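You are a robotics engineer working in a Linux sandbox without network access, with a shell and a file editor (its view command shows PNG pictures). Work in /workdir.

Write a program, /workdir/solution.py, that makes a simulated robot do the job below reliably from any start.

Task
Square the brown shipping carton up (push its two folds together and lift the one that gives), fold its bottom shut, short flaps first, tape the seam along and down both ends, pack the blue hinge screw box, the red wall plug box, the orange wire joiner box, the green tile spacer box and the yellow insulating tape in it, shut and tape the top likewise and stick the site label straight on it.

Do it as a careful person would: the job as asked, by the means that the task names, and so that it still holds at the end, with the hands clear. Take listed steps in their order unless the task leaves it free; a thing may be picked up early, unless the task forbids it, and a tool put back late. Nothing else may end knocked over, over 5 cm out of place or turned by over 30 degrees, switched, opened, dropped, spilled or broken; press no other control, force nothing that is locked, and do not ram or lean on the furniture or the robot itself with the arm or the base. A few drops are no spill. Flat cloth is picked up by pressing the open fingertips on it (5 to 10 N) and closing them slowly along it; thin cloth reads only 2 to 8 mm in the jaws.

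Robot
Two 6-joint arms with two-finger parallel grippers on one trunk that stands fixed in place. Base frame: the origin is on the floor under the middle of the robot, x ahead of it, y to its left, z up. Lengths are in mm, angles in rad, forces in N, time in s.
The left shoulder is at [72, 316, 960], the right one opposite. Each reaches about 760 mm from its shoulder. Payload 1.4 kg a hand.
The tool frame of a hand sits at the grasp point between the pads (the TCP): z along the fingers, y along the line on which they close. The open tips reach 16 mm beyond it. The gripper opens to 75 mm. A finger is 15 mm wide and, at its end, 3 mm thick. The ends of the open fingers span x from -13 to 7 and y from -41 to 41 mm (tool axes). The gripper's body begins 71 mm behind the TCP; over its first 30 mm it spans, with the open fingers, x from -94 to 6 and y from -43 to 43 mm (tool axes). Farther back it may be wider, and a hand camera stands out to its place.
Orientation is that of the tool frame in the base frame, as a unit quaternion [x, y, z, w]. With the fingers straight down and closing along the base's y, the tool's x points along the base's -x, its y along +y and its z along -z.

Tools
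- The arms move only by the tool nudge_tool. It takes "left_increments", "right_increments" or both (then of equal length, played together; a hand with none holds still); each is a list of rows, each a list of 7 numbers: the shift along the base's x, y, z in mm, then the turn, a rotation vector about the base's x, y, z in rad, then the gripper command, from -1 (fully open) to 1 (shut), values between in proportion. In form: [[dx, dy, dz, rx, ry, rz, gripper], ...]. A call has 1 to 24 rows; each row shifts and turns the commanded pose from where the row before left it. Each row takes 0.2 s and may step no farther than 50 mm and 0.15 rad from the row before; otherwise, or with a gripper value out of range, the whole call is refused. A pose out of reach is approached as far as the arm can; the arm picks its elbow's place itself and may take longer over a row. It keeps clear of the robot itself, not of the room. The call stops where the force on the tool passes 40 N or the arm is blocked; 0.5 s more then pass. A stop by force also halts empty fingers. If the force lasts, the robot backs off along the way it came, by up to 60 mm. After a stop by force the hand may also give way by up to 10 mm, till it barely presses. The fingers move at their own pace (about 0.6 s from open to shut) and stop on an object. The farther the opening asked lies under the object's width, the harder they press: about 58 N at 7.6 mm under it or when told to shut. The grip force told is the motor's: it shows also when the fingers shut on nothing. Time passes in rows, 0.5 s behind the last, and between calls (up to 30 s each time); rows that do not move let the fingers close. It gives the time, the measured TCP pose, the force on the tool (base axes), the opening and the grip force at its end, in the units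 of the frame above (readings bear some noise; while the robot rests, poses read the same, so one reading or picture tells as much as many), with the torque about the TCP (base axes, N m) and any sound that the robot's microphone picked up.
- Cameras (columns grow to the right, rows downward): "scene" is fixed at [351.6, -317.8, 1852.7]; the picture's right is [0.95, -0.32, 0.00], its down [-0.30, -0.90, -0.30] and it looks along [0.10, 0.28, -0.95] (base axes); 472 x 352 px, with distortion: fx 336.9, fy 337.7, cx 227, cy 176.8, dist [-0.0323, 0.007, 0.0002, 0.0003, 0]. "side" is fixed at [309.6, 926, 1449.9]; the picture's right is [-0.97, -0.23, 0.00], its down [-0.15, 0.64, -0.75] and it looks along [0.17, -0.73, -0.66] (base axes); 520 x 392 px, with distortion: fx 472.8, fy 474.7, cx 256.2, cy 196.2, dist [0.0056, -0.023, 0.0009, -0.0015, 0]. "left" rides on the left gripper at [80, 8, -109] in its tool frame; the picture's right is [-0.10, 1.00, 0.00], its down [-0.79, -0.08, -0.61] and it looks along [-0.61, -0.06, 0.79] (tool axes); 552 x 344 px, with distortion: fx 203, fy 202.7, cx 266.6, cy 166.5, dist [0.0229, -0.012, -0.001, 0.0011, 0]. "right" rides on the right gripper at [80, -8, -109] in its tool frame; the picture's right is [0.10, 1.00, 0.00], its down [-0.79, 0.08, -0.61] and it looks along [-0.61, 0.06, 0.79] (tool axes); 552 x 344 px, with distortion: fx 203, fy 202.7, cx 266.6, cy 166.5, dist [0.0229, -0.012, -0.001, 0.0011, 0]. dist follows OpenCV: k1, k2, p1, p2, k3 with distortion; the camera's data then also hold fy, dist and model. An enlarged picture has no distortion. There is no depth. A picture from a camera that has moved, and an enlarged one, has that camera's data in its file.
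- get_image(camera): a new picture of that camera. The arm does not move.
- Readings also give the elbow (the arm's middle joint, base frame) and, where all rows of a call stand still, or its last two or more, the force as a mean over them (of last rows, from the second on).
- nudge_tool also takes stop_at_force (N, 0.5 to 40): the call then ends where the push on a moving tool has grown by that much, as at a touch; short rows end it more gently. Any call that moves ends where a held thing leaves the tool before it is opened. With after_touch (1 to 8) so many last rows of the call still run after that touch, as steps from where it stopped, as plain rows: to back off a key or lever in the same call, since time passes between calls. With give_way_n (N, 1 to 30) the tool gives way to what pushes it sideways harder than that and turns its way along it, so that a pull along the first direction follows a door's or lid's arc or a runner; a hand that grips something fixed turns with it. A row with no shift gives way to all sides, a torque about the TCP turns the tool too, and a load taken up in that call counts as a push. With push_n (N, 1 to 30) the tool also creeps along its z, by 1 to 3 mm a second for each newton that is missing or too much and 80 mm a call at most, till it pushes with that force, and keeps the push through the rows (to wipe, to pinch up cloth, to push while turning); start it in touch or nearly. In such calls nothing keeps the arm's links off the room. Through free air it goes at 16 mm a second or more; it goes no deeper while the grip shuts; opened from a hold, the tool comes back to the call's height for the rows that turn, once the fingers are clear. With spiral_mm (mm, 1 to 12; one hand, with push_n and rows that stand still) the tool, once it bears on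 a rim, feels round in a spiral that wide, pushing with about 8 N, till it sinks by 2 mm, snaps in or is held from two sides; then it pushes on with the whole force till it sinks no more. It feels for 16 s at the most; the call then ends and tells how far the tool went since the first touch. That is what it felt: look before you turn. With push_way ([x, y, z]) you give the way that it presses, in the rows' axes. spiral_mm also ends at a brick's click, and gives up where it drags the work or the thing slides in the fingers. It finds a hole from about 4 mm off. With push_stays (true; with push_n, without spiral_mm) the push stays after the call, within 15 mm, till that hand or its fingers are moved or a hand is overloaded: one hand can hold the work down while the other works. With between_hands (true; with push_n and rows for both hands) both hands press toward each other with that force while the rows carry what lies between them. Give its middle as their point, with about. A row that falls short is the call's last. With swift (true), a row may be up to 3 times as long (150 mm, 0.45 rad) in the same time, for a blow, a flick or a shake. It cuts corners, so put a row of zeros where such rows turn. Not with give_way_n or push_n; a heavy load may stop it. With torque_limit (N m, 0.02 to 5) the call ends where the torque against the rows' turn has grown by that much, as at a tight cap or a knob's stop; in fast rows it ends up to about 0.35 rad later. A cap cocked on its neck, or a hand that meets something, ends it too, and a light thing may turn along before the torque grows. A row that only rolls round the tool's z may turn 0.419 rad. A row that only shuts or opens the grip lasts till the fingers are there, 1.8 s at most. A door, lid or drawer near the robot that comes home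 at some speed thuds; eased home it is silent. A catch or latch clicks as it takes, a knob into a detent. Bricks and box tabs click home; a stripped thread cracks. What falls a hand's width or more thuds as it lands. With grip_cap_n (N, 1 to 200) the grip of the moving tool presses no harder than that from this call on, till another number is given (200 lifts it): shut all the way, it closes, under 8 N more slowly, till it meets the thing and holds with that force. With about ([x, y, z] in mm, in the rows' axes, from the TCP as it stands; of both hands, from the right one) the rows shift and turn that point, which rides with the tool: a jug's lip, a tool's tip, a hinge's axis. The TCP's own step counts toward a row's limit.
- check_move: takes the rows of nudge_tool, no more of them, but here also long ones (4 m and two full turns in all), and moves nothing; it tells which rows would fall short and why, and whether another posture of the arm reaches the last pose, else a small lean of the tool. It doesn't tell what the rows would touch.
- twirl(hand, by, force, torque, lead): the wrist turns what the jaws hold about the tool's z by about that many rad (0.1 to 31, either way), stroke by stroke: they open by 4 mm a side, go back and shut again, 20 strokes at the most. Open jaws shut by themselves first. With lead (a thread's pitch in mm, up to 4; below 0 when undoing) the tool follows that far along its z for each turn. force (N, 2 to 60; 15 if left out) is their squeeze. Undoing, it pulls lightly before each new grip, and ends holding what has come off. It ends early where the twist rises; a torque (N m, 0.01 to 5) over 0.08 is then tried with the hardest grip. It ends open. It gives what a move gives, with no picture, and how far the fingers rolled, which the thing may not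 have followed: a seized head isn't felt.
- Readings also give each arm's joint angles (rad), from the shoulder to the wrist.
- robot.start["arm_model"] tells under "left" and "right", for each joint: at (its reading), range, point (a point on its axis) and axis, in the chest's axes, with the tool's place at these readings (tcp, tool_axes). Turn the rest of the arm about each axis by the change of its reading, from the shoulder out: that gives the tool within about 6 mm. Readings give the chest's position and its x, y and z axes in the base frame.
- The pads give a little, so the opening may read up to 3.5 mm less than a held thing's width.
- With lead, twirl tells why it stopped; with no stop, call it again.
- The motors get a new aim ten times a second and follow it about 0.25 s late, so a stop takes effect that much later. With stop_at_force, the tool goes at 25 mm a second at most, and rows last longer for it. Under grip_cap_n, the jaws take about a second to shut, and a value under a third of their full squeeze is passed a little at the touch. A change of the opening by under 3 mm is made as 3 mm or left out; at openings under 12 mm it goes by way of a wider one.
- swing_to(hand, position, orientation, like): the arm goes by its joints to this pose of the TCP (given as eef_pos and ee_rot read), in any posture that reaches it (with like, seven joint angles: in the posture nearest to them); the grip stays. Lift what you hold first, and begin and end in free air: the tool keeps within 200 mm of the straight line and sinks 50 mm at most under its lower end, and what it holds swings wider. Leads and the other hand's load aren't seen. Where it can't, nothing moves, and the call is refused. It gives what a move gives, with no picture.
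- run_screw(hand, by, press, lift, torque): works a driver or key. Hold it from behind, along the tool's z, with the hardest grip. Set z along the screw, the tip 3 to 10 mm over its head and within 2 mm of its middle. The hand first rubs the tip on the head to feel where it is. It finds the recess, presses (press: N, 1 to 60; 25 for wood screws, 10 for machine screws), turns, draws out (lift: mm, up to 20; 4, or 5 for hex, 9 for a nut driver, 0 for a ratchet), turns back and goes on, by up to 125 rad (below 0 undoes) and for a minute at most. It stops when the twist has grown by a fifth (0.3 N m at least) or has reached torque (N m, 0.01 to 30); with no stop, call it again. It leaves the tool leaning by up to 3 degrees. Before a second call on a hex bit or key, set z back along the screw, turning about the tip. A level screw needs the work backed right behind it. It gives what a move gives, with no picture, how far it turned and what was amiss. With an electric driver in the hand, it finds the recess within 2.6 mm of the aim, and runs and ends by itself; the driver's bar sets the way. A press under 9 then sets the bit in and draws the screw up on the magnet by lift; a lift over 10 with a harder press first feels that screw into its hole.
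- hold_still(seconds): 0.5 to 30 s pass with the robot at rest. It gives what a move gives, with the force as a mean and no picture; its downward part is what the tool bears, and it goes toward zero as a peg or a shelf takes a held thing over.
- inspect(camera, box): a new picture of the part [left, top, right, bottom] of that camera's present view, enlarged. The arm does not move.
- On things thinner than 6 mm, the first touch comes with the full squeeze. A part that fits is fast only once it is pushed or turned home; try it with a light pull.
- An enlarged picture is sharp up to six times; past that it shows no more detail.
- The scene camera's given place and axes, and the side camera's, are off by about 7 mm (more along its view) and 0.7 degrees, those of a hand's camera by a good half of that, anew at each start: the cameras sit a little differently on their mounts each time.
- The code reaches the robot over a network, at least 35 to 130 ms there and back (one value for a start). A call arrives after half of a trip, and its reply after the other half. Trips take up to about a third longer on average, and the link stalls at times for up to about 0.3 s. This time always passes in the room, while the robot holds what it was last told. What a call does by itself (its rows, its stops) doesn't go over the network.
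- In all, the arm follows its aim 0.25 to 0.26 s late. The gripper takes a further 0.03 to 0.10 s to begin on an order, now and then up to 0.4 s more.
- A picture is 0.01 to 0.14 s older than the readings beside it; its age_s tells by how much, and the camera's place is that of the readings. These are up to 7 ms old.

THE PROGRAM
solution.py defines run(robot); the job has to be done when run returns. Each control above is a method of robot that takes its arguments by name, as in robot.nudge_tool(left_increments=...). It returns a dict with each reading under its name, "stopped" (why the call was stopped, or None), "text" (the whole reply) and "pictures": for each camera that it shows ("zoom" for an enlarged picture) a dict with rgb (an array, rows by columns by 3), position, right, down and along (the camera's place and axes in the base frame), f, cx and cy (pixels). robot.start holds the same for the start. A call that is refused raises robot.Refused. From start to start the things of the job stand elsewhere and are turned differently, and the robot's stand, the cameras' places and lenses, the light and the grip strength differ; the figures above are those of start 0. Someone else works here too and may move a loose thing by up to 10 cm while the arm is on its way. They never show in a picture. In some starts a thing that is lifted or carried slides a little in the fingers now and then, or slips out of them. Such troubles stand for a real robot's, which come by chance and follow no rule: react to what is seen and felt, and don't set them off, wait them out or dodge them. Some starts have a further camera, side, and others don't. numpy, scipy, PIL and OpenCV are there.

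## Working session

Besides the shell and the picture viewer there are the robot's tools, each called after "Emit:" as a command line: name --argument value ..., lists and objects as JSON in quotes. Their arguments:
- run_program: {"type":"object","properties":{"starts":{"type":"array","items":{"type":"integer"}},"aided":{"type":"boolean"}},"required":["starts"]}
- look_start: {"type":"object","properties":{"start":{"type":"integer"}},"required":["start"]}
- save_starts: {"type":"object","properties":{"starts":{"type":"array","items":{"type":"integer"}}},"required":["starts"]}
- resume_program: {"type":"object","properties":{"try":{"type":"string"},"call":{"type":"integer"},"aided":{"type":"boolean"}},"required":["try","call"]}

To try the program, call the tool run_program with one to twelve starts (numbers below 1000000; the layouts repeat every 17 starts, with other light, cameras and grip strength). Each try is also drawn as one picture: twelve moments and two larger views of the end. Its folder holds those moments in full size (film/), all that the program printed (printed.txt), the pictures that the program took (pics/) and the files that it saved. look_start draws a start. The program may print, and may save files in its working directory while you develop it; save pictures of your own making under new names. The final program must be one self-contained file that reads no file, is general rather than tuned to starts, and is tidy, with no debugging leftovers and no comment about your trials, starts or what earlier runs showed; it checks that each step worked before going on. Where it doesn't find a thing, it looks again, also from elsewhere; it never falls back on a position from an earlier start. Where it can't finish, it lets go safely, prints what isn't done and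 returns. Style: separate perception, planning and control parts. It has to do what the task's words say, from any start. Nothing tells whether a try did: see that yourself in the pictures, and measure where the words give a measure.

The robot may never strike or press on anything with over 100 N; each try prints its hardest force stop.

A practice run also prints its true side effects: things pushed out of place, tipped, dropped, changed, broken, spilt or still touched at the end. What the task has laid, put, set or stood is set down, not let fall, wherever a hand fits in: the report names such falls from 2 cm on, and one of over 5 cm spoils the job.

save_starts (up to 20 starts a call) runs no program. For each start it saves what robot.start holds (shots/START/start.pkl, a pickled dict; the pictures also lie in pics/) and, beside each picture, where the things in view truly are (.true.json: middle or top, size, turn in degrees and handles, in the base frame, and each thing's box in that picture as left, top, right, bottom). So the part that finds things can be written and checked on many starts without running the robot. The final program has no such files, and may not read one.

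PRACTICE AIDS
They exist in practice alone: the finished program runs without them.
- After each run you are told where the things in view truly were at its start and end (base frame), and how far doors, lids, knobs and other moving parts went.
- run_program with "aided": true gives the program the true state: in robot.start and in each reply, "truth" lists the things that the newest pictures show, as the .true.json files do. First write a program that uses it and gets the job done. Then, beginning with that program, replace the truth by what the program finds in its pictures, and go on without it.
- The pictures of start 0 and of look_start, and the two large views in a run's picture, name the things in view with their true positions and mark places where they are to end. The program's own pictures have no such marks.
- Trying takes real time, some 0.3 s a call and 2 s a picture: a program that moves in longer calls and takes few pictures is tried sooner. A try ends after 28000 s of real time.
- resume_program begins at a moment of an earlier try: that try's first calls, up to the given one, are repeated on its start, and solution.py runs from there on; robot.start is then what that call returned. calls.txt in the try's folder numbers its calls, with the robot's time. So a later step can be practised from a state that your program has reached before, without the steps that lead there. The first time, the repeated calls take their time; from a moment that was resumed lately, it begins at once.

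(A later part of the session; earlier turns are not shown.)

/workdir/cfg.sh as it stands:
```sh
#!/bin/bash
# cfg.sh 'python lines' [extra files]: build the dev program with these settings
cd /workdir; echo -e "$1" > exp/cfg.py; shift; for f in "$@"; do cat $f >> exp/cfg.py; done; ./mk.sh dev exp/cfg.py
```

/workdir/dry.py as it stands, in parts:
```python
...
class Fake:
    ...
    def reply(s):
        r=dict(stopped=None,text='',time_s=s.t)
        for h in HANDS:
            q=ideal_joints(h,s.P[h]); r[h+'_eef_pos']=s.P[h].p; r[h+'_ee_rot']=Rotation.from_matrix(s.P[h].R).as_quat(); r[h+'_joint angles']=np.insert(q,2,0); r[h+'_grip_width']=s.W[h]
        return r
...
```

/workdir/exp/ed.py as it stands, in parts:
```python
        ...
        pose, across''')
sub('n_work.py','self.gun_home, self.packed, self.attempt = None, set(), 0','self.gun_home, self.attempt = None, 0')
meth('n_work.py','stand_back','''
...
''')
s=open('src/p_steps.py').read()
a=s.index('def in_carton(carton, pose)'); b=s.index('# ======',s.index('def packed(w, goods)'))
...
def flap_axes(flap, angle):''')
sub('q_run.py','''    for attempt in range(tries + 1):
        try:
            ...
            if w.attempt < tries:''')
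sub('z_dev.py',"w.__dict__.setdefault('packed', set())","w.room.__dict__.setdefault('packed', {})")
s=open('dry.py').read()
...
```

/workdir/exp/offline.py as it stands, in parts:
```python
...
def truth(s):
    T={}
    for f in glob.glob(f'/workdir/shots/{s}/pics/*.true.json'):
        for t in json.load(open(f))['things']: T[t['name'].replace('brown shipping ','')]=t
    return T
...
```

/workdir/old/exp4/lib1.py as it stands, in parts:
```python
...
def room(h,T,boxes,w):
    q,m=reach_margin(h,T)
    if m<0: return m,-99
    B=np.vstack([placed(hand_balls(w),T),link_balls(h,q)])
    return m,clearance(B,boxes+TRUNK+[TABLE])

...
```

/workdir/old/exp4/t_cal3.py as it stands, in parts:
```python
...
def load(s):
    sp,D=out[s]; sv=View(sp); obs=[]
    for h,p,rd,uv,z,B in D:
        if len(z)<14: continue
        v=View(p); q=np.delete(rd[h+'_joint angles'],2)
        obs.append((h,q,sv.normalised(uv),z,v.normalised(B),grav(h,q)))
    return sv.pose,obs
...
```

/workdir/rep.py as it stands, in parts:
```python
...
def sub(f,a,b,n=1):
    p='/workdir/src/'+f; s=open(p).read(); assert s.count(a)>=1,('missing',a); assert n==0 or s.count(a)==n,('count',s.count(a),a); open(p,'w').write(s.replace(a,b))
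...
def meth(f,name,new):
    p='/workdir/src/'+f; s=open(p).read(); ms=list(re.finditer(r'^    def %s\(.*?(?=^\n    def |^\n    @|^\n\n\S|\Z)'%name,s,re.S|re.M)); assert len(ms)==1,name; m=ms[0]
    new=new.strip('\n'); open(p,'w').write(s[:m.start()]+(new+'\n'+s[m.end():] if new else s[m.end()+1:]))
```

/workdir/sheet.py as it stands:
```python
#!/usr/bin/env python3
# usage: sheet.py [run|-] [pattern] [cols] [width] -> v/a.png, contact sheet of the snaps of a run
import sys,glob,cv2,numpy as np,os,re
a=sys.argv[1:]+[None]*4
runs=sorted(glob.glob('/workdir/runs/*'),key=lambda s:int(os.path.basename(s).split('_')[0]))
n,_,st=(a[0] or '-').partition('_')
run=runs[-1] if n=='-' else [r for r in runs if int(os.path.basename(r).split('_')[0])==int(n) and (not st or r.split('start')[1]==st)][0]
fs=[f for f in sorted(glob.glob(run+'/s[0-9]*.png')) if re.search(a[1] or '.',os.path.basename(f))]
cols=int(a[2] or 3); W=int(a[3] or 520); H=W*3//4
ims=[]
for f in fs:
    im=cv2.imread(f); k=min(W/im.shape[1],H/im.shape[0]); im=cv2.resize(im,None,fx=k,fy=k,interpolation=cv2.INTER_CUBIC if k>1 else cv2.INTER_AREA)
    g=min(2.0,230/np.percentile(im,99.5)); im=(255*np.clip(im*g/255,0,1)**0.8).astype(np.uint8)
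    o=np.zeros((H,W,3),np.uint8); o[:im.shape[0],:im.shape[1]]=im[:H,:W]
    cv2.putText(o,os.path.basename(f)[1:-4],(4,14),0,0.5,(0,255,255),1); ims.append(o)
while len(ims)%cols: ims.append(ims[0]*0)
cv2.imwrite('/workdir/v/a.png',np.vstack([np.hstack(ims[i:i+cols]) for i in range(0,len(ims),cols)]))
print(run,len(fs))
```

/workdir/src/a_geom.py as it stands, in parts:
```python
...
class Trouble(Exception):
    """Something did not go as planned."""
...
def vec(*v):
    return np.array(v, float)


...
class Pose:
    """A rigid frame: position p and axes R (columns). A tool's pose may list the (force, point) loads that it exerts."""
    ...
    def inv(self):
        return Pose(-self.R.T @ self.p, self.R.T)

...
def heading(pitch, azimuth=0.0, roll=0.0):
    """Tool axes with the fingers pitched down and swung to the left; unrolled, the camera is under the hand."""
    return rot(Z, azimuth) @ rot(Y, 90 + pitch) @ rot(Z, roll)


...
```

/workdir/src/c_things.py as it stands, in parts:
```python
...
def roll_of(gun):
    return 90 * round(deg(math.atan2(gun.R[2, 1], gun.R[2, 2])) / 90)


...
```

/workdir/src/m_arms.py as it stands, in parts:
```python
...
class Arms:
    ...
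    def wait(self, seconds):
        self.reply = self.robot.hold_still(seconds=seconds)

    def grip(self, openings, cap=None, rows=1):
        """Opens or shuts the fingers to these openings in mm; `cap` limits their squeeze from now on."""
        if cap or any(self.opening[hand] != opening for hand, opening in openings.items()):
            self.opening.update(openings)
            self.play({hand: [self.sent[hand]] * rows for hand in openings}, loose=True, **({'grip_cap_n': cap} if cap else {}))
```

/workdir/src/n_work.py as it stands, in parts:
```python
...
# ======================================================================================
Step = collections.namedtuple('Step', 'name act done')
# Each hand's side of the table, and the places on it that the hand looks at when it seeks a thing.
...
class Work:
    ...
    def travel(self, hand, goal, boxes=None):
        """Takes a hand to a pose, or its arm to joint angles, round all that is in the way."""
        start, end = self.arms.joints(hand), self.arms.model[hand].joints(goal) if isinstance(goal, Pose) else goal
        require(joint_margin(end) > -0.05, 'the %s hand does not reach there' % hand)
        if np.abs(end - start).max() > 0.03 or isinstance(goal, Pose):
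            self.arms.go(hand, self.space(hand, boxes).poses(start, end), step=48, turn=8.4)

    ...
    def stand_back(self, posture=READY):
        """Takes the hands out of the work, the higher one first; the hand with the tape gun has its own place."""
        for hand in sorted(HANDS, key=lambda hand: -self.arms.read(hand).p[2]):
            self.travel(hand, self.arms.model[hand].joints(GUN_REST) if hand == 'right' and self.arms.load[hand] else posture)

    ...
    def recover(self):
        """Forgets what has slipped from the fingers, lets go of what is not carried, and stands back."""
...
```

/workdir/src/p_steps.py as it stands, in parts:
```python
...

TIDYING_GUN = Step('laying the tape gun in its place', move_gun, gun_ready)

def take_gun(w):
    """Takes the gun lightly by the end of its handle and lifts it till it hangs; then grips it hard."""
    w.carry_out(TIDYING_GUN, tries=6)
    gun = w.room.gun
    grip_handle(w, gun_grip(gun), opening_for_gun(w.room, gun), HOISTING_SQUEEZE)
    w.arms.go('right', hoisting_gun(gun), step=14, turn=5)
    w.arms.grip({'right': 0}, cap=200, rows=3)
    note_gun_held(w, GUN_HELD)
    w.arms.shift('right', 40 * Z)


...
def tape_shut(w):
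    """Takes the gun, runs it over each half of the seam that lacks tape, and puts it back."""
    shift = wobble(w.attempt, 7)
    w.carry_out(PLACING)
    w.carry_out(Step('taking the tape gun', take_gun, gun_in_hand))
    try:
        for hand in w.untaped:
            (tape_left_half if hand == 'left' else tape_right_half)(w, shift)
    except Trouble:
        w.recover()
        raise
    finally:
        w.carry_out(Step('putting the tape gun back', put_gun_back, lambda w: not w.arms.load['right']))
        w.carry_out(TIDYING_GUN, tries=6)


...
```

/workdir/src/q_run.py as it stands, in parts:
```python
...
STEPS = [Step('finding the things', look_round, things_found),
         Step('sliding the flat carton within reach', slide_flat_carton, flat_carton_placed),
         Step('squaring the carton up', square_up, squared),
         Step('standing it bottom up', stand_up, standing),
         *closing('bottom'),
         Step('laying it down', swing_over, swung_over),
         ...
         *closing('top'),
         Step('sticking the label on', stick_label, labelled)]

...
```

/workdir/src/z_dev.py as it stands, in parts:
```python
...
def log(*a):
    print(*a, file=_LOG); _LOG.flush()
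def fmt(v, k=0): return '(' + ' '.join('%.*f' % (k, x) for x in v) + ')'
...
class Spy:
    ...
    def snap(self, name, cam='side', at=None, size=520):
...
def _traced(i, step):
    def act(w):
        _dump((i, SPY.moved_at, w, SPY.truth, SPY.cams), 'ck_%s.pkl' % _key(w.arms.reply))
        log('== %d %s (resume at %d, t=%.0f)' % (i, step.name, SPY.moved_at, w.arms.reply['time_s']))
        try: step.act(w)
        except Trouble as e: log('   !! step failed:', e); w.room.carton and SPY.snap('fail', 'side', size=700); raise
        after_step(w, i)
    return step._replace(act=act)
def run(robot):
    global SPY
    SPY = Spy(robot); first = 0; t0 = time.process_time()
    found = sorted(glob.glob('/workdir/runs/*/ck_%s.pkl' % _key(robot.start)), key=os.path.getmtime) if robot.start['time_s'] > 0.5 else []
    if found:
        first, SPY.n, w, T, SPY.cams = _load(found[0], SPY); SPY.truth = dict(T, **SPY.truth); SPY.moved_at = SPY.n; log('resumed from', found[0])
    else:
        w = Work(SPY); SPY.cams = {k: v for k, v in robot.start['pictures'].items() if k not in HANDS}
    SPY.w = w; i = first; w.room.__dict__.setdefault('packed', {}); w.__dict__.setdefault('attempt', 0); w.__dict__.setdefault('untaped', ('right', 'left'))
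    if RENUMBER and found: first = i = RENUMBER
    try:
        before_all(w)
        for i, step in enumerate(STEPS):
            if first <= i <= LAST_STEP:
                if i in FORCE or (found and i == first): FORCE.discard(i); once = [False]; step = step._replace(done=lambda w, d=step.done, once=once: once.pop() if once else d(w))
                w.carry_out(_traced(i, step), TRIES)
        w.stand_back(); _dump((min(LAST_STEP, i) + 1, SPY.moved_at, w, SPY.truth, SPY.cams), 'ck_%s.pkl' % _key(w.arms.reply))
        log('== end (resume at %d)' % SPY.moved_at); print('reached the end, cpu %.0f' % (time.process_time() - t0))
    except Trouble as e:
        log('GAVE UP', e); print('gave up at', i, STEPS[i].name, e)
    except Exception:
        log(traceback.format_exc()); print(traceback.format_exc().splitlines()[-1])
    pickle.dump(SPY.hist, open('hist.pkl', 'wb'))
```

```bash
cd /workdir; export OMP_NUM_THREADS=1; cat > /tmp/e.py <<'EOF'
from rep import *
sub('p_steps.py',"""lambda w: not w.arms.load['right']))
        w.carry_out(TIDYING_GUN, tries=6)
""","""lambda w: not w.arms.load['right']))
        w.try_out(TIDYING_GUN)
""")
sub('p_steps.py',"w.carry_out(TIDYING_GUN, tries=6)","w.carry_out(TIDYING_GUN)")
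sub('p_steps.py',"move_gun, gun_ready)","move_gun, gun_ready, tries=7)")
sub('n_work.py',"'name act done')","'name act done tries', defaults=[4])")
meth('n_work.py','carry_out','''
    def carry_out(self, step):
        """Does a step unless it is done, checks it, and tries again where it did not work."""
        complaint = None
        for attempt in range(step.tries + 1):
            try:
                if complaint:
                    self.recover()
                if step.done(self):
                    return
                if attempt < step.tries:
                    complaint, self.attempt = None, attempt
                    step.act(self)
            except Trouble as trouble:
                complaint = str(trouble)
        raise Trouble(complaint or '%s did not work' % step.name)

    def try_out(self, step):
        """For a step that the job can go on without for now."""
        try:
            self.carry_out(step)
        except Trouble:
            self.recover()
''')
sub('q_run.py',"stick_label, labelled)]","stick_label, labelled),\n         TIDYING_GUN]")
sub('z_dev.py',"w.carry_out(_traced(i, step), TRIES)","w.carry_out(_traced(i, step)._replace(tries=min(step.tries, TRIES) if TRIES < 4 else step.tries))")
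EOF
python3 /tmp/e.py; grep -n "carry_out(" src/*.py | grep -v "def " | cut -c1-150; cat > exp/g12.py <<'EOF'
def _gun_truth(tag):
    t = SPY.truth['red tape gun']; log('   GUN', tag, fmt(t['handles'][0]), 'yaw', t['yaw'], 'tilt', t['tilt'], 'fresh' if t['n'] >= SPY.n - 1 else 'old')
_cg, _pg, _sg = carry_gun, push_gun, sight_gun
def carry_gun(w, grip, opening, release, lying):
    log('   CARRY', fmt(w.room.gun.inv() * grip.p), opening, 'roll', roll_of(w.room.gun), '->', fmt(lying.p), round(lying.yaw), roll_of(lying)); _cg(w, grip, opening, release, lying)
def push_gun(w, a, b, lying):
    log('   PUSH ->', fmt(lying.p)); _pg(w, a, b, lying)
def sight_gun(w):
    g = _sg(w); _gun_truth('seen %s %d r%d true' % (fmt(g.p), g.yaw, roll_of(g))); return g
def after_step(w, i): pass
def drop_test(w):
    rng = np.random.default_rng(int(abs(w.room.feeder.p[0]) * 1000))
    for k in range(3):
        try:
            w.stand_back()
            w.carry_out(Step('take', take_gun, gun_in_hand))
            at = Pose(vec(rng.uniform(440, 540), rng.uniform(-400, -300), rng.uniform(1060, 1150)), heading(rng.uniform(-5, 25), rng.uniform(0, 30), rng.uniform(-15, 15)))
            w.travel('right', at); w.arms.grip({'right': 40}, rows=4); w.arms.wait(1); w.arms.load['right'] = None; w.recover(); SPY.snap('dropped', 'scene', at=vec(500, -300, 780), size=700); _gun_truth('dropped')
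            t0 = w.arms.reply['time_s']; w.carry_out(TIDYING_GUN); log('   RESULT ok %.0f s' % (w.arms.reply['time_s'] - t0)); print('ok', end=' ')
        except Trouble as e:
            log('   RESULT failed', e); print('failed:', e); SPY.snap('fail', 'scene', at=vec(500, -300, 780), size=700); break
STEPS[5] = Step('drop test', drop_test, lambda w: 'dropped' in w.__dict__ or w.__dict__.update(dropped=1))
EOF
./cfg.sh "LAST_STEP=5" exp/g12.py; cat dry.py | head -30; timeout 500 ./dry.py 3 -s 0 27 2>&1 | tail -5
```

```text
src/n_work.py:115:            self.carry_out(step)
src/p_steps.py:371:    w.carry_out(TIDYING_GUN)
src/p_steps.py:446:    w.carry_out(PLACING)
src/p_steps.py:447:    w.carry_out(Step('taking the tape gun', take_gun, gun_in_hand))
src/p_steps.py:455:        w.carry_out(Step('putting the tape gun back', put_gun_back, lambda w: not w.arms.load['right']))
src/q_run.py:53:            w.carry_out(step)
src/z_dev.py:180:                w.carry_out(_traced(i, step)._replace(tries=min(step.tries, TRIES) if TRIES < 4 else step.tries))
#!/usr/bin/env python3
"""dry.py [layouts] [-v] [-s first last] [-e seed]: kinematic dry run of the whole job with perfect sight"""
import sys,glob,pickle,time,traceback
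for f in sorted(glob.glob('/workdir/src/[a-y]_*.py')): exec(compile(open(f).read(),f,'exec'))
np.set_printoptions(precision=0,suppress=True,linewidth=200)
LAY=pickle.load(open('/workdir/old/lay.pkl','rb')); V='-v' in sys.argv
def opt(k,n): 
    if k not in sys.argv: return None
    i=sys.argv.index(k); v=sys.argv[i+1:i+1+n]; del sys.argv[i:i+1+n]; return v
RANGE=opt('-s',2); SEED=opt('-e',1); EXTRA=opt('-x',1); MODELS=opt('-m',1)
def get(L,word):
    for k,v in L.items():
        if word in k and v is not None and len(v): return np.array(v if np.ndim(v)==1 else v[0],float)
def furnish(room,n):
    L=LAY[n]; c=get(L,'carton'); room.carton=Carton(c[0],c[1],c[2]+90,True,FLAT,UP,UP)
    for g in GOODS: v=get(L,g.name); room.goods[g]=level_pose(v[0],v[1],TABLE_Z+g.size[2]/2,v[2])
    v=get(L,'gun'); v=vec(c[0]+24,c[1]-391,2) if v is None else v; room.gun=level_pose(v[0],v[1],GUN_Z,v[2])*Pose((-90,-17,0))
    v=get(L,'label'); room.feeder=level_pose(v[0],v[1],LABEL_Z,v[2]+90)
    v=get(L,'board'); room.board=level_pose(v[0],v[1],TABLE_Z,v[2])
class Fake:
    def __init__(s):
        s.P={h:ideal_arm(h,PARKED)[2] for h in HANDS}; s.W={h:75 for h in HANDS}; s.t=0; s.n=0; s.start=s.reply(); s.notes=[]
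        s.start['pictures']=pickle.load(open('/workdir/shots/8/start.pkl','rb'))['pictures']
    def reply(s):
        r=dict(stopped=None,text='',time_s=s.t)
        for h in HANDS:
            q=ideal_joints(h,s.P[h]); r[h+'_eef_pos']=s.P[h].p; r[h+'_ee_rot']=Rotation.from_matrix(s.P[h].R).as_quat(); r[h+'_joint angles']=np.insert(q,2,0); r[h+'_grip_width']=s.W[h]
        return r
    def check_move(s,**k): return dict(text='')
    def hold_still(s,seconds): s.t+=seconds; return s.reply()
25 tape_left_half:6 lo L3:5
25 tape_left_half:9 lo L3:5
25 tape_left_half:17 lo L3:5
27 carry_gun:9 rt L3:-4
calls/robot s/cpu 3:322/793/36
```

Emit:
run_program --starts '[0,2,5,7,9,12,14,16]' --aided true

```text
start 0: the program ran to its end; ended at 279 s after 242 calls; force stops 0; side effects: none; picture: runs/077_start0/film.png
truly, at the start (base frame, mm): brown shipping carton middle [520.0, 100.0, 742.0], turned -90.0 degrees; blue hinge screw box middle [398.0, 312.0, 759.0], turned 68.0 degrees; brown shipping carton inside top [475.0, 100.0, 828.0], turned -90.0 degrees; red wall plug box middle [418.0, 500.0, 760.0], turned -6.0 degrees; orange wire joiner box middle [703.0, 355.0, 758.0], turned -160.0 degrees; green tile spacer box middle [525.0, 311.0, 757.0], turned -90.0 degrees; yellow insulating tape middle [632.0, 482.0, 749.0], turned -110.0 degrees; site label middle [440.0, -415.0, 815.0], turned -90.0 degrees; brown shipping carton back bottom flap middle [426.0, -70.0, 752.0], turned to 0.0 degrees (shut 90.0, open 0.0); brown shipping carton right bottom flap middle [430.0, -105.0, 745.0], turned to -0.0 degrees (shut 90.0, open 0.0); brown shipping carton front bottom flap middle [426.0, 100.0, 742.0], turned to 0.0 degrees (shut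 90.0, open 0.0); brown shipping carton left bottom flap middle [430.0, 135.0, 749.0], turned to 0.0 degrees (shut 90.0, open 0.0); brown shipping carton back wall middle [520.0, -70.0, 752.0], turned to 178.0 degrees (shut 90.0, open 0.0); brown shipping carton left wall middle [520.0, 135.0, 749.0], turned to 2.0 degrees (shut 90.0, open 0.0); brown shipping carton back top flap middle [614.0, -70.0, 752.0], turned to 0.0 degrees (shut 90.0, open 0.0); brown shipping carton front top flap middle [614.0, 100.0, 742.0], turned to 0.0 degrees (shut 90.0, open 0.0)
truly, at the end (base frame, mm): brown shipping carton middle [349.0, 69.0, 876.0], turned -91.0 degrees; blue hinge screw box middle [398.0, 312.0, 759.0], turned 68.0 degrees; brown shipping carton inside top [435.0, 68.0, 921.0], turned -91.0 degrees; red wall plug box middle [418.0, 500.0, 760.0], turned -6.0 degrees; orange wire joiner box middle [703.0, 355.0, 758.0], turned -160.0 degrees; green tile spacer box middle [525.0, 311.0, 757.0], turned -90.0 degrees; yellow insulating tape middle [632.0, 482.0, 749.0], turned -110.0 degrees; site label middle [440.0, -415.0, 815.0], turned -90.0 degrees; label feeder middle [466.0, -415.0, 777.0], turned -90.0 degrees; brown shipping carton left bottom flap middle [437.0, 189.0, 966.0], turned to 0.3 degrees (shut 90.0, open 0.0); brown shipping carton left wall middle [437.0, 189.0, 876.0], turned to 89.4 degrees (shut 90.0, open 0.0)
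truly, parts that move: brown shipping carton back bottom flap turns from 90 (shut) to 0 (open) degrees: 0 at the start, -12.3 to 1.1 on the way, 1 at the end; brown shipping carton right bottom flap turns from 90 (shut) to 0 (open) degrees: -0 at the start, -0 to 0.3 on the way, 0.1 at the end; brown shipping carton front bottom flap turns from 90 (shut) to 0 (open) degrees: 0 at the start, -0.1 to 0.3 on the way, 0.3 at the end; brown shipping carton left bottom flap turns from 90 (shut) to 0 (open) degrees: 0 at the start, 0 to 1.3 on the way, 0.3 at the end; brown shipping carton back wall turns from 90 (shut) to 0 (open) degrees: 178 at the start, 45 to 178 on the way, 90.5 at the end; brown shipping carton left wall turns from 90 (shut) to 0 (open) degrees: 2 at the start, 2 to 89.6 on the way, 89.4 at the end; brown shipping carton back top flap turns from 90 (shut) to 0 (open) degrees: 0 at the start, 0 to 1.4 on the way, 1.4 at the end; brown shipping carton front top flap turns from 90 (shut) to 0 (open) degrees: 0 at the start, 0 to 1.3 on the way, 1.1 at the end
failed: the right hand has no place to look from
reached the end, cpu 30

start 2: the program ran to its end; ended at 438 s after 408 calls; force stops 0; side effects: none; picture: runs/077_start2/film.png
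truly, at the start (base frame, mm): brown shipping carton middle [465.0, 7.0, 742.0], turned -100.0 degrees; blue hinge screw box middle [430.0, 344.0, 759.0], turned 139.0 degrees; brown shipping carton inside top [421.0, 15.0, 828.0], turned -100.0 degrees; red wall plug box middle [298.0, 207.0, 760.0], turned 111.0 degrees; orange wire joiner box middle [410.0, 226.0, 758.0], turned 11.0 degrees; green tile spacer box middle [541.0, 203.0, 757.0], turned -175.0 degrees; yellow insulating tape middle [597.0, 291.0, 749.0], turned 1.0 degrees; site label middle [363.0, -529.0, 815.0], turned -84.0 degrees; brown shipping carton back bottom flap middle [343.0, -143.0, 752.0], turned to 0.0 degrees (shut 90.0, open 0.0); brown shipping carton left bottom flap middle [383.0, 58.0, 749.0], turned to 0.0 degrees (shut 90.0, open 0.0); brown shipping carton right bottom flap middle [340.0, -179.0, 745.0], turned to -0.0 degrees (shut 90.0, open 0.0); brown shipping carton front bottom flap middle [373.0, 24.0, 742.0], turned to 0.0 degrees (shut 90.0, open 0.0); brown shipping carton back wall middle [435.0, -160.0, 752.0], turned to 178.0 degrees (shut 90.0, open 0.0); brown shipping carton left wall middle [471.0, 42.0, 749.0], turned to 2.0 degrees (shut 90.0, open 0.0); brown shipping carton right wall middle [429.0, -195.0, 745.0], turned to 2.0 degrees (shut 90.0, open 0.0); brown shipping carton back top flap middle [527.0, -176.0, 752.0], turned to 0.0 degrees (shut 90.0, open 0.0)
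truly, at the end (base frame, mm): brown shipping carton middle [354.0, 32.0, 876.0], turned -96.0 degrees; blue hinge screw box middle [430.0, 344.0, 759.0], turned 139.0 degrees; brown shipping carton inside top [441.0, 23.0, 921.0], turned -96.0 degrees; red wall plug box middle [289.0, 210.0, 760.0], turned 108.0 degrees; orange wire joiner box middle [411.0, 249.0, 758.0], turned 0.0 degrees; green tile spacer box middle [544.0, 245.0, 757.0], turned 177.0 degrees; yellow insulating tape middle [598.0, 295.0, 749.0], turned 0.0 degrees; site label middle [363.0, -529.0, 815.0], turned -84.0 degrees; label feeder middle [389.0, -526.0, 777.0], turned -84.0 degrees; brown shipping carton left bottom flap middle [452.0, 137.0, 966.0], turned to 1.0 degrees (shut 90.0, open 0.0); brown shipping carton right bottom flap middle [428.0, -104.0, 966.0], turned to 1.0 degrees (shut 90.0, open 0.0); brown shipping carton left wall middle [452.0, 138.0, 876.0], turned to 85.5 degrees (shut 90.0, open 0.0)
truly, parts that move: brown shipping carton back bottom flap turns from 90 (shut) to 0 (open) degrees: 0 at the start, -12.5 to 1.4 on the way, 0.9 at the end; brown shipping carton left bottom flap turns from 90 (shut) to 0 (open) degrees: 0 at the start, 0 to 1.5 on the way, 1 at the end; brown shipping carton right bottom flap turns from 90 (shut) to 0 (open) degrees: -0 at the start, -0 to 1 on the way, 1 at the end; brown shipping carton front bottom flap turns from 90 (shut) to 0 (open) degrees: 0 at the start, -0.1 to 0.1 on the way, -0.1 at the end; brown shipping carton back wall turns from 90 (shut) to 0 (open) degrees: 178 at the start, 45 to 178 on the way, 94.5 at the end; brown shipping carton left wall turns from 90 (shut) to 0 (open) degrees: 2 at the start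, 2 to 89.7 on the way, 85.5 at the end; brown shipping carton right wall turns from 90 (shut) to 0 (open) degrees: 2 at the start, 2 to 135 on the way, 85.5 at the end; brown shipping carton back top flap turns from 90 (shut) to 0 (open) degrees: 0 at the start, 0 to 1 on the way, 1 at the end
failed: the right hand has no place to look from
reached the end, cpu 45

start 5: the program ran to its end; ended at 404 s after 344 calls; force stops 0; side effects: none; picture: runs/077_start5/film.png
truly, at the start (base frame, mm): brown shipping carton middle [370.0, 0.0, 742.0], turned -90.0 degrees; blue hinge screw box middle [293.0, 357.0, 759.0], turned 36.0 degrees; brown shipping carton inside top [325.0, 0.0, 828.0], turned -90.0 degrees; red wall plug box middle [255.0, 186.0, 760.0], turned 117.0 degrees; orange wire joiner box middle [459.0, 380.0, 758.0], turned -22.0 degrees; green tile spacer box middle [366.0, 179.0, 757.0], turned -135.0 degrees; yellow insulating tape middle [540.0, 229.0, 749.0], turned -3.0 degrees; site label middle [290.0, -515.0, 815.0], turned -90.0 degrees; brown shipping carton back bottom flap middle [276.0, -170.0, 752.0], turned to 0.0 degrees (shut 90.0, open 0.0); brown shipping carton back wall middle [370.0, -170.0, 752.0], turned to 178.0 degrees (shut 90.0, open 0.0); brown shipping carton front bottom flap middle [276.0, 0.0, 742.0], turned to 0.0 degrees (shut 90.0, open 0.0); brown shipping carton left bottom flap middle [280.0, 35.0, 749.0], turned to 0.0 degrees (shut 90.0, open 0.0); brown shipping carton left wall middle [370.0, 35.0, 749.0], turned to 2.0 degrees (shut 90.0, open 0.0); brown shipping carton back top flap middle [464.0, -170.0, 752.0], turned to 0.0 degrees (shut 90.0, open 0.0); brown shipping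 carton front top flap middle [464.0, 0.0, 742.0], turned to 0.0 degrees (shut 90.0, open 0.0); brown shipping carton left top flap middle [460.0, 35.0, 749.0], turned to 0.0 degrees (shut 90.0, open 0.0)
truly, at the end (base frame, mm): brown shipping carton middle [368.0, 23.0, 876.0], turned -69.0 degrees; blue hinge screw box middle [293.0, 357.0, 759.0], turned 36.0 degrees; brown shipping carton inside top [449.0, 54.0, 921.0], turned -69.0 degrees; red wall plug box middle [255.0, 186.0, 760.0], turned 117.0 degrees; orange wire joiner box middle [459.0, 380.0, 758.0], turned -22.0 degrees; green tile spacer box middle [360.0, 191.0, 757.0], turned -145.0 degrees; yellow insulating tape middle [540.0, 229.0, 749.0], turned -3.0 degrees; site label middle [290.0, -515.0, 815.0], turned -90.0 degrees; label feeder middle [316.0, -515.0, 777.0], turned -90.0 degrees; brown shipping carton left bottom flap middle [406.0, 168.0, 966.0], turned to 0.3 degrees (shut 90.0, open 0.0); brown shipping carton left wall middle [406.0, 169.0, 876.0], turned to 90.4 degrees (shut 90.0, open 0.0); red tape gun middle [550.0, -387.0, 789.0], turned -27.0 degrees
truly, parts that move: brown shipping carton back bottom flap turns from 90 (shut) to 0 (open) degrees: 0 at the start, -13.4 to 0.7 on the way, 0.4 at the end; brown shipping carton back wall turns from 90 (shut) to 0 (open) degrees: 178 at the start, 45 to 178 on the way, 89.6 at the end; brown shipping carton front bottom flap turns from 90 (shut) to 0 (open) degrees: 0 at the start, -0.1 to 0.1 on the way, 0 at the end; brown shipping carton left bottom flap turns from 90 (shut) to 0 (open) degrees: 0 at the start, 0 to 1.3 on the way, 0.3 at the end; brown shipping carton left wall turns from 90 (shut) to 0 (open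) degrees: 2 at the start, 2 to 90.4 on the way, 90.4 at the end; brown shipping carton back top flap turns from 90 (shut) to 0 (open) degrees: 0 at the start, 0 to 0.8 on the way, 0.8 at the end; brown shipping carton front top flap turns from 90 (shut) to 0 (open) degrees: 0 at the start, 0 to 1.4 on the way, 1.1 at the end; brown shipping carton left top flap turns from 90 (shut) to 0 (open) degrees: 0 at the start, 0 to 0 on the way, 0 at the end
failed: the right hand has no place to look from
reached the end, cpu 44

start 7: the program ran to its end; ended at 543 s after 493 calls; force stops 0; side effects: none; picture: runs/077_start7/film.png
truly, at the start (base frame, mm): brown shipping carton middle [463.0, 18.0, 742.0], turned -107.0 degrees; blue hinge screw box middle [353.0, 405.0, 759.0], turned 166.0 degrees; brown shipping carton inside top [421.0, 31.0, 828.0], turned -107.0 degrees; red wall plug box middle [424.0, 232.0, 760.0], turned -176.0 degrees; orange wire joiner box middle [457.0, 330.0, 758.0], turned 107.0 degrees; green tile spacer box middle [617.0, 207.0, 757.0], turned -137.0 degrees; yellow insulating tape middle [557.0, 375.0, 749.0], turned -154.0 degrees; site label middle [349.0, -523.0, 815.0], turned -104.0 degrees; label feeder middle [374.0, -529.0, 777.0], turned -104.0 degrees; brown shipping carton left bottom flap middle [387.0, 78.0, 749.0], turned to 0.0 degrees (shut 90.0, open 0.0); brown shipping carton front bottom flap middle [373.0, 46.0, 742.0], turned to 0.0 degrees (shut 90.0, open 0.0); red tape gun middle [496.0, -359.0, 769.0], turned -5.0 degrees; brown shipping carton left wall middle [473.0, 52.0, 749.0], turned to 2.0 degrees (shut 90.0, open 0.0); brown shipping carton right wall middle [403.0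, -178.0, 745.0], turned to 2.0 degrees (shut 90.0, open 0.0); brown shipping carton right bottom flap middle [317.0, -151.0, 745.0], turned to -0.0 degrees (shut 90.0, open 0.0); brown shipping carton back wall middle [414.0, -144.0, 752.0], turned to 178.0 degrees (shut 90.0, open 0.0)
truly, at the end (base frame, mm): brown shipping carton middle [348.0, -4.0, 876.0], turned -91.0 degrees; blue hinge screw box middle [353.0, 405.0, 759.0], turned 166.0 degrees; brown shipping carton inside top [435.0, -5.0, 921.0], turned -91.0 degrees; red wall plug box middle [516.0, 246.0, 760.0], turned -177.0 degrees; orange wire joiner box middle [457.0, 330.0, 758.0], turned 107.0 degrees; green tile spacer box middle [620.0, 229.0, 757.0], turned -140.0 degrees; yellow insulating tape middle [557.0, 375.0, 749.0], turned -154.0 degrees; site label middle [349.0, -523.0, 815.0], turned -104.0 degrees; label feeder middle [374.0, -529.0, 777.0], turned -104.0 degrees; brown shipping carton right bottom flap middle [433.0, -130.0, 966.0], turned to 0.6 degrees (shut 90.0, open 0.0); brown shipping carton right wall middle [434.0, -131.0, 876.0], turned to 87.6 degrees (shut 90.0, open 0.0); brown shipping carton left bottom flap middle [437.0, 113.0, 966.0], turned to 0.0 degrees (shut 90.0, open 0.0)
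truly, parts that move: brown shipping carton left bottom flap turns from 90 (shut) to 0 (open) degrees: 0 at the start, 0 to 0.4 on the way, 0 at the end; brown shipping carton front bottom flap turns from 90 (shut) to 0 (open) degrees: 0 at the start, -0.1 to 0 on the way, 0 at the end; brown shipping carton left wall turns from 90 (shut) to 0 (open) degrees: 2 at the start, 2 to 89.7 on the way, 89.5 at the end; brown shipping carton right wall turns from 90 (shut) to 0 (open) degrees: 2 at the start, 2 to 135 on the way, 87.6 at the end; brown shipping carton right bottom flap turns from 90 (shut) to 0 (open) degrees: -0 at the start, -0 to 1.1 on the way, 0.6 at the end; brown shipping carton back wall turns from 90 (shut) to 0 (open) degrees: 178 at the start, 45 to 178 on the way, 92.4 at the end; brown shipping carton back bottom flap turns from 90 (shut) to 0 (open) degrees: 0 at the start, -12.4 to 1.5 on the way, 0 at the end; brown shipping carton back top flap turns from 90 (shut) to 0 (open) degrees: 0 at the start, -0.1 to 1.7 on the way, 1.1 at the end
ok failed: the right hand has no place to look from
reached the end, cpu 46

start 9: the program ran to its end; ended at 295 s after 249 calls; force stops 0; side effects: none; picture: runs/077_start9/film.png
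truly, at the start (base frame, mm): brown shipping carton middle [437.0, 26.0, 742.0], turned -83.0 degrees; blue hinge screw box middle [430.0, 354.0, 759.0], turned 91.0 degrees; brown shipping carton inside top [393.0, 20.0, 828.0], turned -83.0 degrees; red wall plug box middle [337.0, 292.0, 760.0], turned -115.0 degrees; orange wire joiner box middle [633.0, 298.0, 758.0], turned 80.0 degrees; green tile spacer box middle [538.0, 265.0, 757.0], turned 119.0 degrees; yellow insulating tape middle [641.0, 445.0, 749.0], turned 59.0 degrees; site label middle [450.0, -507.0, 815.0], turned -78.0 degrees; brown shipping carton front bottom flap middle [344.0, 14.0, 742.0], turned to 0.0 degrees (shut 90.0, open 0.0); brown shipping carton back bottom flap middle [366.0, -155.0, 752.0], turned to 0.0 degrees (shut 90.0, open 0.0); brown shipping carton left bottom flap middle [344.0, 49.0, 749.0], turned to 0.0 degrees (shut 90.0, open 0.0); brown shipping carton right bottom flap middle [374.0, -189.0, 745.0], turned to -0.0 degrees (shut 90.0, open 0.0); brown shipping carton left wall middle [433.0, 61.0, 749.0], turned to 2.0 degrees (shut 90.0, open 0.0); brown shipping carton back wall middle [459.0, -143.0, 752.0], turned to 178.0 degrees (shut 90.0, open 0.0); brown shipping carton right wall middle [464.0, -178.0, 745.0], turned to 2.0 degrees (shut 90.0, open 0.0); brown shipping carton front top flap middle [530.0, 38.0, 742.0], turned to 0.0 degrees (shut 90.0, open 0.0)
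truly, at the end (base frame, mm): brown shipping carton middle [350.0, 51.0, 876.0], turned -78.0 degrees; blue hinge screw box middle [430.0, 354.0, 759.0], turned 91.0 degrees; brown shipping carton inside top [435.0, 69.0, 921.0], turned -78.0 degrees; red wall plug box middle [337.0, 292.0, 760.0], turned -115.0 degrees; orange wire joiner box middle [633.0, 298.0, 758.0], turned 80.0 degrees; green tile spacer box middle [538.0, 265.0, 757.0], turned 119.0 degrees; yellow insulating tape middle [641.0, 445.0, 749.0], turned 59.0 degrees; site label middle [450.0, -507.0, 815.0], turned -78.0 degrees; brown shipping carton left bottom flap middle [410.0, 189.0, 966.0], turned to 0.2 degrees (shut 90.0, open 0.0); label feeder middle [476.0, -502.0, 777.0], turned -78.0 degrees; brown shipping carton left wall middle [410.0, 189.0, 876.0], turned to 90.5 degrees (shut 90.0, open 0.0); brown shipping carton left top flap middle [410.0, 189.0, 787.0], turned to 0.1 degrees (shut 90.0, open 0.0)
truly, parts that move: brown shipping carton front bottom flap turns from 90 (shut) to 0 (open) degrees: 0 at the start, -0.1 to 0.2 on the way, 0.2 at the end; brown shipping carton back bottom flap turns from 90 (shut) to 0 (open) degrees: 0 at the start, -13.9 to 1 on the way, 0.4 at the end; brown shipping carton left bottom flap turns from 90 (shut) to 0 (open) degrees: 0 at the start, 0 to 0.3 on the way, 0.2 at the end; brown shipping carton right bottom flap turns from 90 (shut) to 0 (open) degrees: -0 at the start, -0 to 0.8 on the way, 0 at the end; brown shipping carton left wall turns from 90 (shut) to 0 (open) degrees: 2 at the start, 2 to 90.5 on the way, 90.5 at the end; brown shipping carton back wall turns from 90 (shut) to 0 (open) degrees: 178 at the start,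 45 to 178 on the way, 90.1 at the end; brown shipping carton right wall turns from 90 (shut) to 0 (open) degrees: 2 at the start, 2 to 135 on the way, 90.5 at the end; brown shipping carton front top flap turns from 90 (shut) to 0 (open) degrees: 0 at the start, 0 to 1.4 on the way, 1.3 at the end
failed: the right hand has no place to look from
reached the end, cpu 33

start 12: the program ran to its end; ended at 419 s after 377 calls; force stops 0; side effects: none; picture: runs/077_start12/film.png
truly, at the start (base frame, mm): brown shipping carton middle [377.0, 121.0, 742.0], turned -75.0 degrees; blue hinge screw box middle [359.0, 471.0, 759.0], turned 131.0 degrees; brown shipping carton inside top [334.0, 110.0, 828.0], turned -75.0 degrees; red wall plug box middle [513.0, 355.0, 760.0], turned -79.0 degrees; orange wire joiner box middle [508.0, 530.0, 758.0], turned 128.0 degrees; green tile spacer box middle [638.0, 459.0, 757.0], turned -112.0 degrees; yellow insulating tape middle [354.0, 373.0, 749.0], turned 176.0 degrees; site label middle [490.0, -396.0, 815.0], turned -81.0 degrees; brown shipping carton back bottom flap middle [329.0, -67.0, 752.0], turned to 0.0 degrees (shut 90.0, open 0.0); brown shipping carton front bottom flap middle [286.0, 97.0, 742.0], turned to 0.0 degrees (shut 90.0, open 0.0); brown shipping carton left bottom flap middle [281.0, 132.0, 749.0], turned to 0.0 degrees (shut 90.0, open 0.0); brown shipping carton back wall middle [420.0, -44.0, 752.0], turned to 178.0 degrees (shut 90.0, open 0.0); brown shipping carton left wall middle [368.0, 155.0, 749.0], turned to 2.0 degrees (shut 90.0, open 0.0); brown shipping carton left top flap middle [456.0, 177.0, 749.0], turned to 0.0 degrees (shut 90.0, open 0.0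); brown shipping carton back top flap middle [511.0, -20.0, 752.0], turned to 0.0 degrees (shut 90.0, open 0.0); brown shipping carton front top flap middle [468.0, 144.0, 742.0], turned to 0.0 degrees (shut 90.0, open 0.0)
truly, at the end (base frame, mm): brown shipping carton middle [348.0, -11.0, 876.0], turned -90.0 degrees; blue hinge screw box middle [359.0, 471.0, 759.0], turned 131.0 degrees; brown shipping carton inside top [435.0, -10.0, 921.0], turned -90.0 degrees; red wall plug box middle [513.0, 355.0, 760.0], turned -79.0 degrees; orange wire joiner box middle [508.0, 530.0, 758.0], turned 128.0 degrees; green tile spacer box middle [638.0, 459.0, 757.0], turned -112.0 degrees; yellow insulating tape middle [354.0, 373.0, 749.0], turned 176.0 degrees; site label middle [490.0, -396.0, 815.0], turned -81.0 degrees; label feeder middle [515.0, -392.0, 777.0], turned -81.0 degrees; brown shipping carton right bottom flap middle [436.0, -132.0, 966.0], turned to 0.6 degrees (shut 90.0, open 0.0); brown shipping carton left bottom flap middle [434.0, 111.0, 966.0], turned to -0.2 degrees (shut 90.0, open 0.0)
truly, parts that move: brown shipping carton back bottom flap turns from 90 (shut) to 0 (open) degrees: 0 at the start, -13.9 to 0 on the way, -0.3 at the end; brown shipping carton front bottom flap turns from 90 (shut) to 0 (open) degrees: 0 at the start, -0.1 to 0 on the way, -0 at the end; brown shipping carton left bottom flap turns from 90 (shut) to 0 (open) degrees: 0 at the start, -0.2 to 0.5 on the way, -0.2 at the end; brown shipping carton back wall turns from 90 (shut) to 0 (open) degrees: 178 at the start, 45 to 178 on the way, 90.6 at the end; brown shipping carton left wall turns from 90 (shut) to 0 (open) degrees: 2 at the start, 2 to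 90 on the way, 89.8 at the end; brown shipping carton left top flap turns from 90 (shut) to 0 (open) degrees: 0 at the start, 0 to 0 on the way, 0 at the end; brown shipping carton back top flap turns from 90 (shut) to 0 (open) degrees: 0 at the start, 0 to 0.4 on the way, 0.4 at the end; brown shipping carton front top flap turns from 90 (shut) to 0 (open) degrees: 0 at the start, 0 to 1.4 on the way, 1.4 at the end
failed: the right hand has no place to look from
reached the end, cpu 52

start 14: the program ran to its end; ended at 394 s after 389 calls; force stops 0; side effects: none; picture: runs/077_start14/film.png
truly, at the start (base frame, mm): brown shipping carton middle [393.0, -15.0, 742.0], turned -82.0 degrees; blue hinge screw box middle [431.0, 293.0, 759.0], turned 123.0 degrees; brown shipping carton inside top [349.0, -21.0, 828.0], turned -82.0 degrees; red wall plug box middle [434.0, 170.0, 760.0], turned -9.0 degrees; orange wire joiner box middle [330.0, 293.0, 758.0], turned 76.0 degrees; green tile spacer box middle [567.0, 261.0, 757.0], turned -98.0 degrees; yellow insulating tape middle [699.0, 267.0, 749.0], turned 84.0 degrees; site label middle [353.0, -528.0, 815.0], turned -120.0 degrees; brown shipping carton back bottom flap middle [324.0, -196.0, 752.0], turned to 0.0 degrees (shut 90.0, open 0.0); brown shipping carton front bottom flap middle [300.0, -28.0, 742.0], turned to 0.0 degrees (shut 90.0, open 0.0); brown shipping carton right bottom flap middle [332.0, -230.0, 745.0], turned to -0.0 degrees (shut 90.0, open 0.0); brown shipping carton back wall middle [416.0, -183.0, 752.0], turned to 178.0 degrees (shut 90.0, open 0.0); brown shipping carton left bottom flap middle [299.0, 7.0, 749.0], turned to 0.0 degrees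 (shut 90.0, open 0.0); brown shipping carton right wall middle [421.0, -218.0, 745.0], turned to 2.0 degrees (shut 90.0, open 0.0); brown shipping carton left wall middle [388.0, 20.0, 749.0], turned to 2.0 degrees (shut 90.0, open 0.0); brown shipping carton back top flap middle [509.0, -170.0, 752.0], turned to 0.0 degrees (shut 90.0, open 0.0)
truly, at the end (base frame, mm): brown shipping carton middle [382.0, 52.0, 876.0], turned -68.0 degrees; blue hinge screw box middle [431.0, 317.0, 759.0], turned 123.0 degrees; brown shipping carton inside top [462.0, 84.0, 921.0], turned -68.0 degrees; red wall plug box middle [441.0, 239.0, 760.0], turned 13.0 degrees; orange wire joiner box middle [330.0, 293.0, 758.0], turned 76.0 degrees; green tile spacer box middle [567.0, 261.0, 757.0], turned -98.0 degrees; yellow insulating tape middle [699.0, 267.0, 749.0], turned 84.0 degrees; site label middle [353.0, -528.0, 815.0], turned -120.0 degrees; label feeder middle [376.0, -541.0, 777.0], turned -120.0 degrees; brown shipping carton left bottom flap middle [419.0, 195.0, 966.0], turned to 0.4 degrees (shut 90.0, open 0.0); brown shipping carton left wall middle [419.0, 195.0, 876.0], turned to 88.2 degrees (shut 90.0, open 0.0); brown shipping carton left top flap middle [419.0, 194.0, 787.0], turned to 1.2 degrees (shut 90.0, open 0.0)
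truly, parts that move: brown shipping carton back bottom flap turns from 90 (shut) to 0 (open) degrees: 0 at the start, -11.8 to 2.1 on the way, 1.3 at the end; brown shipping carton front bottom flap turns from 90 (shut) to 0 (open) degrees: 0 at the start, -2.4 to 0 on the way, -0 at the end; brown shipping carton right bottom flap turns from 90 (shut) to 0 (open) degrees: -0 at the start, -0 to 0.7 on the way, 0.7 at the end; brown shipping carton back wall turns from 90 (shut) to 0 (open) degrees: 178 at the start, 45 to 178 on the way, 91.8 at the end; brown shipping carton left bottom flap turns from 90 (shut) to 0 (open) degrees: 0 at the start, -0.1 to 0.9 on the way, 0.4 at the end; brown shipping carton right wall turns from 90 (shut) to 0 (open) degrees: 2 at the start, 2 to 135 on the way, 88.2 at the end; brown shipping carton left wall turns from 90 (shut) to 0 (open) degrees: 2 at the start, 2 to 89.5 on the way, 88.2 at the end; brown shipping carton back top flap turns from 90 (shut) to 0 (open) degrees: 0 at the start, 0 to 0.8 on the way, 0.8 at the end
failed: the right hand has no place to look from
reached the end, cpu 42

start 16: the program ran to its end; ended at 416 s after 426 calls; force stops 0; side effects: px gun on the floor; picture: runs/077_start16/film.png
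truly, at the start (base frame, mm): brown shipping carton middle [520.0, 50.0, 742.0], turned -90.0 degrees; blue hinge screw box middle [462.0, 410.0, 759.0], turned 132.0 degrees; brown shipping carton inside top [475.0, 50.0, 828.0], turned -90.0 degrees; red wall plug box middle [440.0, 245.0, 760.0], turned -2.0 degrees; orange wire joiner box middle [567.0, 318.0, 758.0], turned 176.0 degrees; green tile spacer box middle [672.0, 232.0, 757.0], turned 41.0 degrees; yellow insulating tape middle [634.0, 423.0, 749.0], turned -103.0 degrees; site label middle [440.0, -465.0, 815.0], turned -90.0 degrees; brown shipping carton back bottom flap middle [426.0, -120.0, 752.0], turned to 0.0 degrees (shut 90.0, open 0.0); brown shipping carton right bottom flap middle [430.0, -155.0, 745.0], turned to -0.0 degrees (shut 90.0, open 0.0); brown shipping carton front bottom flap middle [426.0, 50.0, 742.0], turned to 0.0 degrees (shut 90.0, open 0.0); brown shipping carton back wall middle [520.0, -120.0, 752.0], turned to 178.0 degrees (shut 90.0, open 0.0); brown shipping carton left bottom flap middle [430.0, 85.0, 749.0], turned to 0.0 degrees (shut 90.0, open 0.0); brown shipping carton right wall middle [520.0, -155.0, 745.0], turned to 2.0 degrees (shut 90.0, open 0.0); brown shipping carton left wall middle [520.0, 85.0, 749.0], turned to 2.0 degrees (shut 90.0, open 0.0); brown shipping carton back top flap middle [614.0, -120.0, 752.0], turned to 0.0 degrees (shut 90.0, open 0.0)
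truly, at the end (base frame, mm): brown shipping carton middle [348.0, -14.0, 876.0], turned -90.0 degrees; blue hinge screw box middle [462.0, 410.0, 759.0], turned 132.0 degrees; brown shipping carton inside top [435.0, -15.0, 921.0], turned -90.0 degrees; red wall plug box middle [440.0, 246.0, 760.0], turned 0.0 degrees; orange wire joiner box middle [567.0, 318.0, 758.0], turned 176.0 degrees; green tile spacer box middle [682.0, 244.0, 757.0], turned 44.0 degrees; yellow insulating tape middle [634.0, 423.0, 749.0], turned -103.0 degrees; site label middle [440.0, -465.0, 815.0], turned -90.0 degrees; label feeder middle [466.0, -465.0, 777.0], turned -90.0 degrees; brown shipping carton right bottom flap middle [435.0, -134.0, 966.0], turned to 0.5 degrees (shut 90.0, open 0.0); brown shipping carton left bottom flap middle [436.0, 109.0, 966.0], turned to -0.2 degrees (shut 90.0, open 0.0)
truly, parts that move: brown shipping carton back bottom flap turns from 90 (shut) to 0 (open) degrees: 0 at the start, -15 to 0 on the way, -0.9 at the end; brown shipping carton right bottom flap turns from 90 (shut) to 0 (open) degrees: -0 at the start, -0 to 0.8 on the way, 0.5 at the end; brown shipping carton front bottom flap turns from 90 (shut) to 0 (open) degrees: 0 at the start, -0.1 to 0 on the way, 0 at the end; brown shipping carton back wall turns from 90 (shut) to 0 (open) degrees: 178 at the start, 45 to 178 on the way, 89 at the end; brown shipping carton left bottom flap turns from 90 (shut) to 0 (open) degrees: 0 at the start, -0.2 to 0.2 on the way, -0.2 at the end; brown shipping carton right wall turns from 90 (shut) to 0 (open) degrees: 2 at the start, 2 to 135 on the way, 91 at the end; brown shipping carton left wall turns from 90 (shut) to 0 (open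) degrees: 2 at the start, 2 to 91.1 on the way, 91 at the end; brown shipping carton back top flap turns from 90 (shut) to 0 (open) degrees: 0 at the start, 0 to 0.9 on the way, 0.9 at the end
failed: the tape gun is not to be found
reached the end, cpu 46
```

```bash
cd /workdir; for s in 0 2 5 7 9 12 14 16; do echo "-- $s"; sed -n '/drop test/,$p' runs/077_start$s/log.txt | grep "GUN\|CARRY\|PUSH\|TROUBLE\|RESULT\|stopped" | cut -c1-130 | tail -7; done; rm -f v/a.png; ./sheet.py 077 'dropped' 4 400
```

```text
-- 0
   GUN seen (458 -312 769) 2 r0 true (451 -312 769) yaw 2.0 tilt 0 fresh
   GUN dropped (485 -130 761) yaw -37.0 tilt 176 old
   RESULT failed the right hand has no place to look from
-- 2
   GUN seen (334 -367 769) -6 r0 true (333 -364 769) yaw -7.0 tilt 0 fresh
   GUN dropped (283 -75 772) yaw -31.0 tilt 90 old
   RESULT failed the right hand has no place to look from
-- 5
   CARRY (18 0 -4) 48 roll 180 -> (560 -360 772) -30 -90
   !! TROUBLE at carry_gun:4 the right hand does not reach there
   GUN seen (585 -274 760) -82 r180 true (585 -266 761) yaw -82.0 tilt 176 fresh
   PUSH -> (507 -352 760)
   GUN seen (441 -462 760) 1 r180 true (436 -461 761) yaw 2.0 tilt 176 fresh
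   CARRY (18 0 -4) 48 roll 180 -> (560 -360 772) -30 -90
   RESULT failed the right hand has no place to look from
-- 7
   GUN seen (407 -368 769) -3 r0 true (400 -369 769) yaw -4.0 tilt 0 fresh
   GUN dropped (475 -210 761) yaw -38.0 tilt 176 fresh
   GUN seen (485 -211 760) -40 r180 true (477 -206 761) yaw -39.0 tilt 176 fresh
   PUSH -> (456 -317 760)
   GUN seen (443 -380 760) -1 r180 true (435 -380 761) yaw -1.0 tilt 176 fresh
   CARRY (35 -0 -4) 48 roll 180 -> (500 -240 772) 0 -90
   RESULT failed the right hand has no place to look from
-- 9
   GUN seen (443 -329 769) -8 r0 true (440 -326 769) yaw -9.0 tilt 0 fresh
   GUN dropped (541 -91 761) yaw -44.0 tilt 176 old
   RESULT failed the right hand has no place to look from
-- 12
   CARRY (-25 0 4) 48 roll 0 -> (526 -268 769) -5 0
   GUN seen (524 -268 769) -4 r0 true (517 -265 769) yaw -5.0 tilt 0 fresh
   GUN dropped (443 -151 761) yaw -1.0 tilt 176 old
   GUN seen (454 -151 760) -2 r180 true (443 -151 761) yaw -1.0 tilt 176 fresh
   GUN seen (452 -151 760) -2 r180 true (443 -151 761) yaw -1.0 tilt 176 fresh
   GUN seen (452 -150 760) -2 r180 true (443 -151 761) yaw -1.0 tilt 176 fresh
   RESULT failed the right hand has no place to look from
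-- 14
   GUN seen (359 -373 769) -1 r0 true (356 -373 769) yaw -2.0 tilt 0 fresh
   GUN dropped (611 -45 772) yaw -126.0 tilt 90 old
   !! TROUBLE at sight_gun:5 the tape gun is not to be found
   !! TROUBLE at sight_gun:5 the tape gun is not to be found
   !! TROUBLE at sight_gun:5 the tape gun is not to be found
   !! TROUBLE at sight_gun:5 the tape gun is not to be found
   RESULT failed the right hand has no place to look from
-- 16
   !! TROUBLE at sight_gun:5 the tape gun is not to be found
   !! TROUBLE at sight_gun:5 the tape gun is not to be found
   !! TROUBLE at sight_gun:5 the tape gun is not to be found
   !! TROUBLE at sight_gun:5 the tape gun is not to be found
   !! TROUBLE at sight_gun:5 the tape gun is not to be found
   !! TROUBLE at sight_gun:5 the tape gun is not to be found
   RESULT failed the tape gun is not to be found
/workdir/runs/077_start2 1
```

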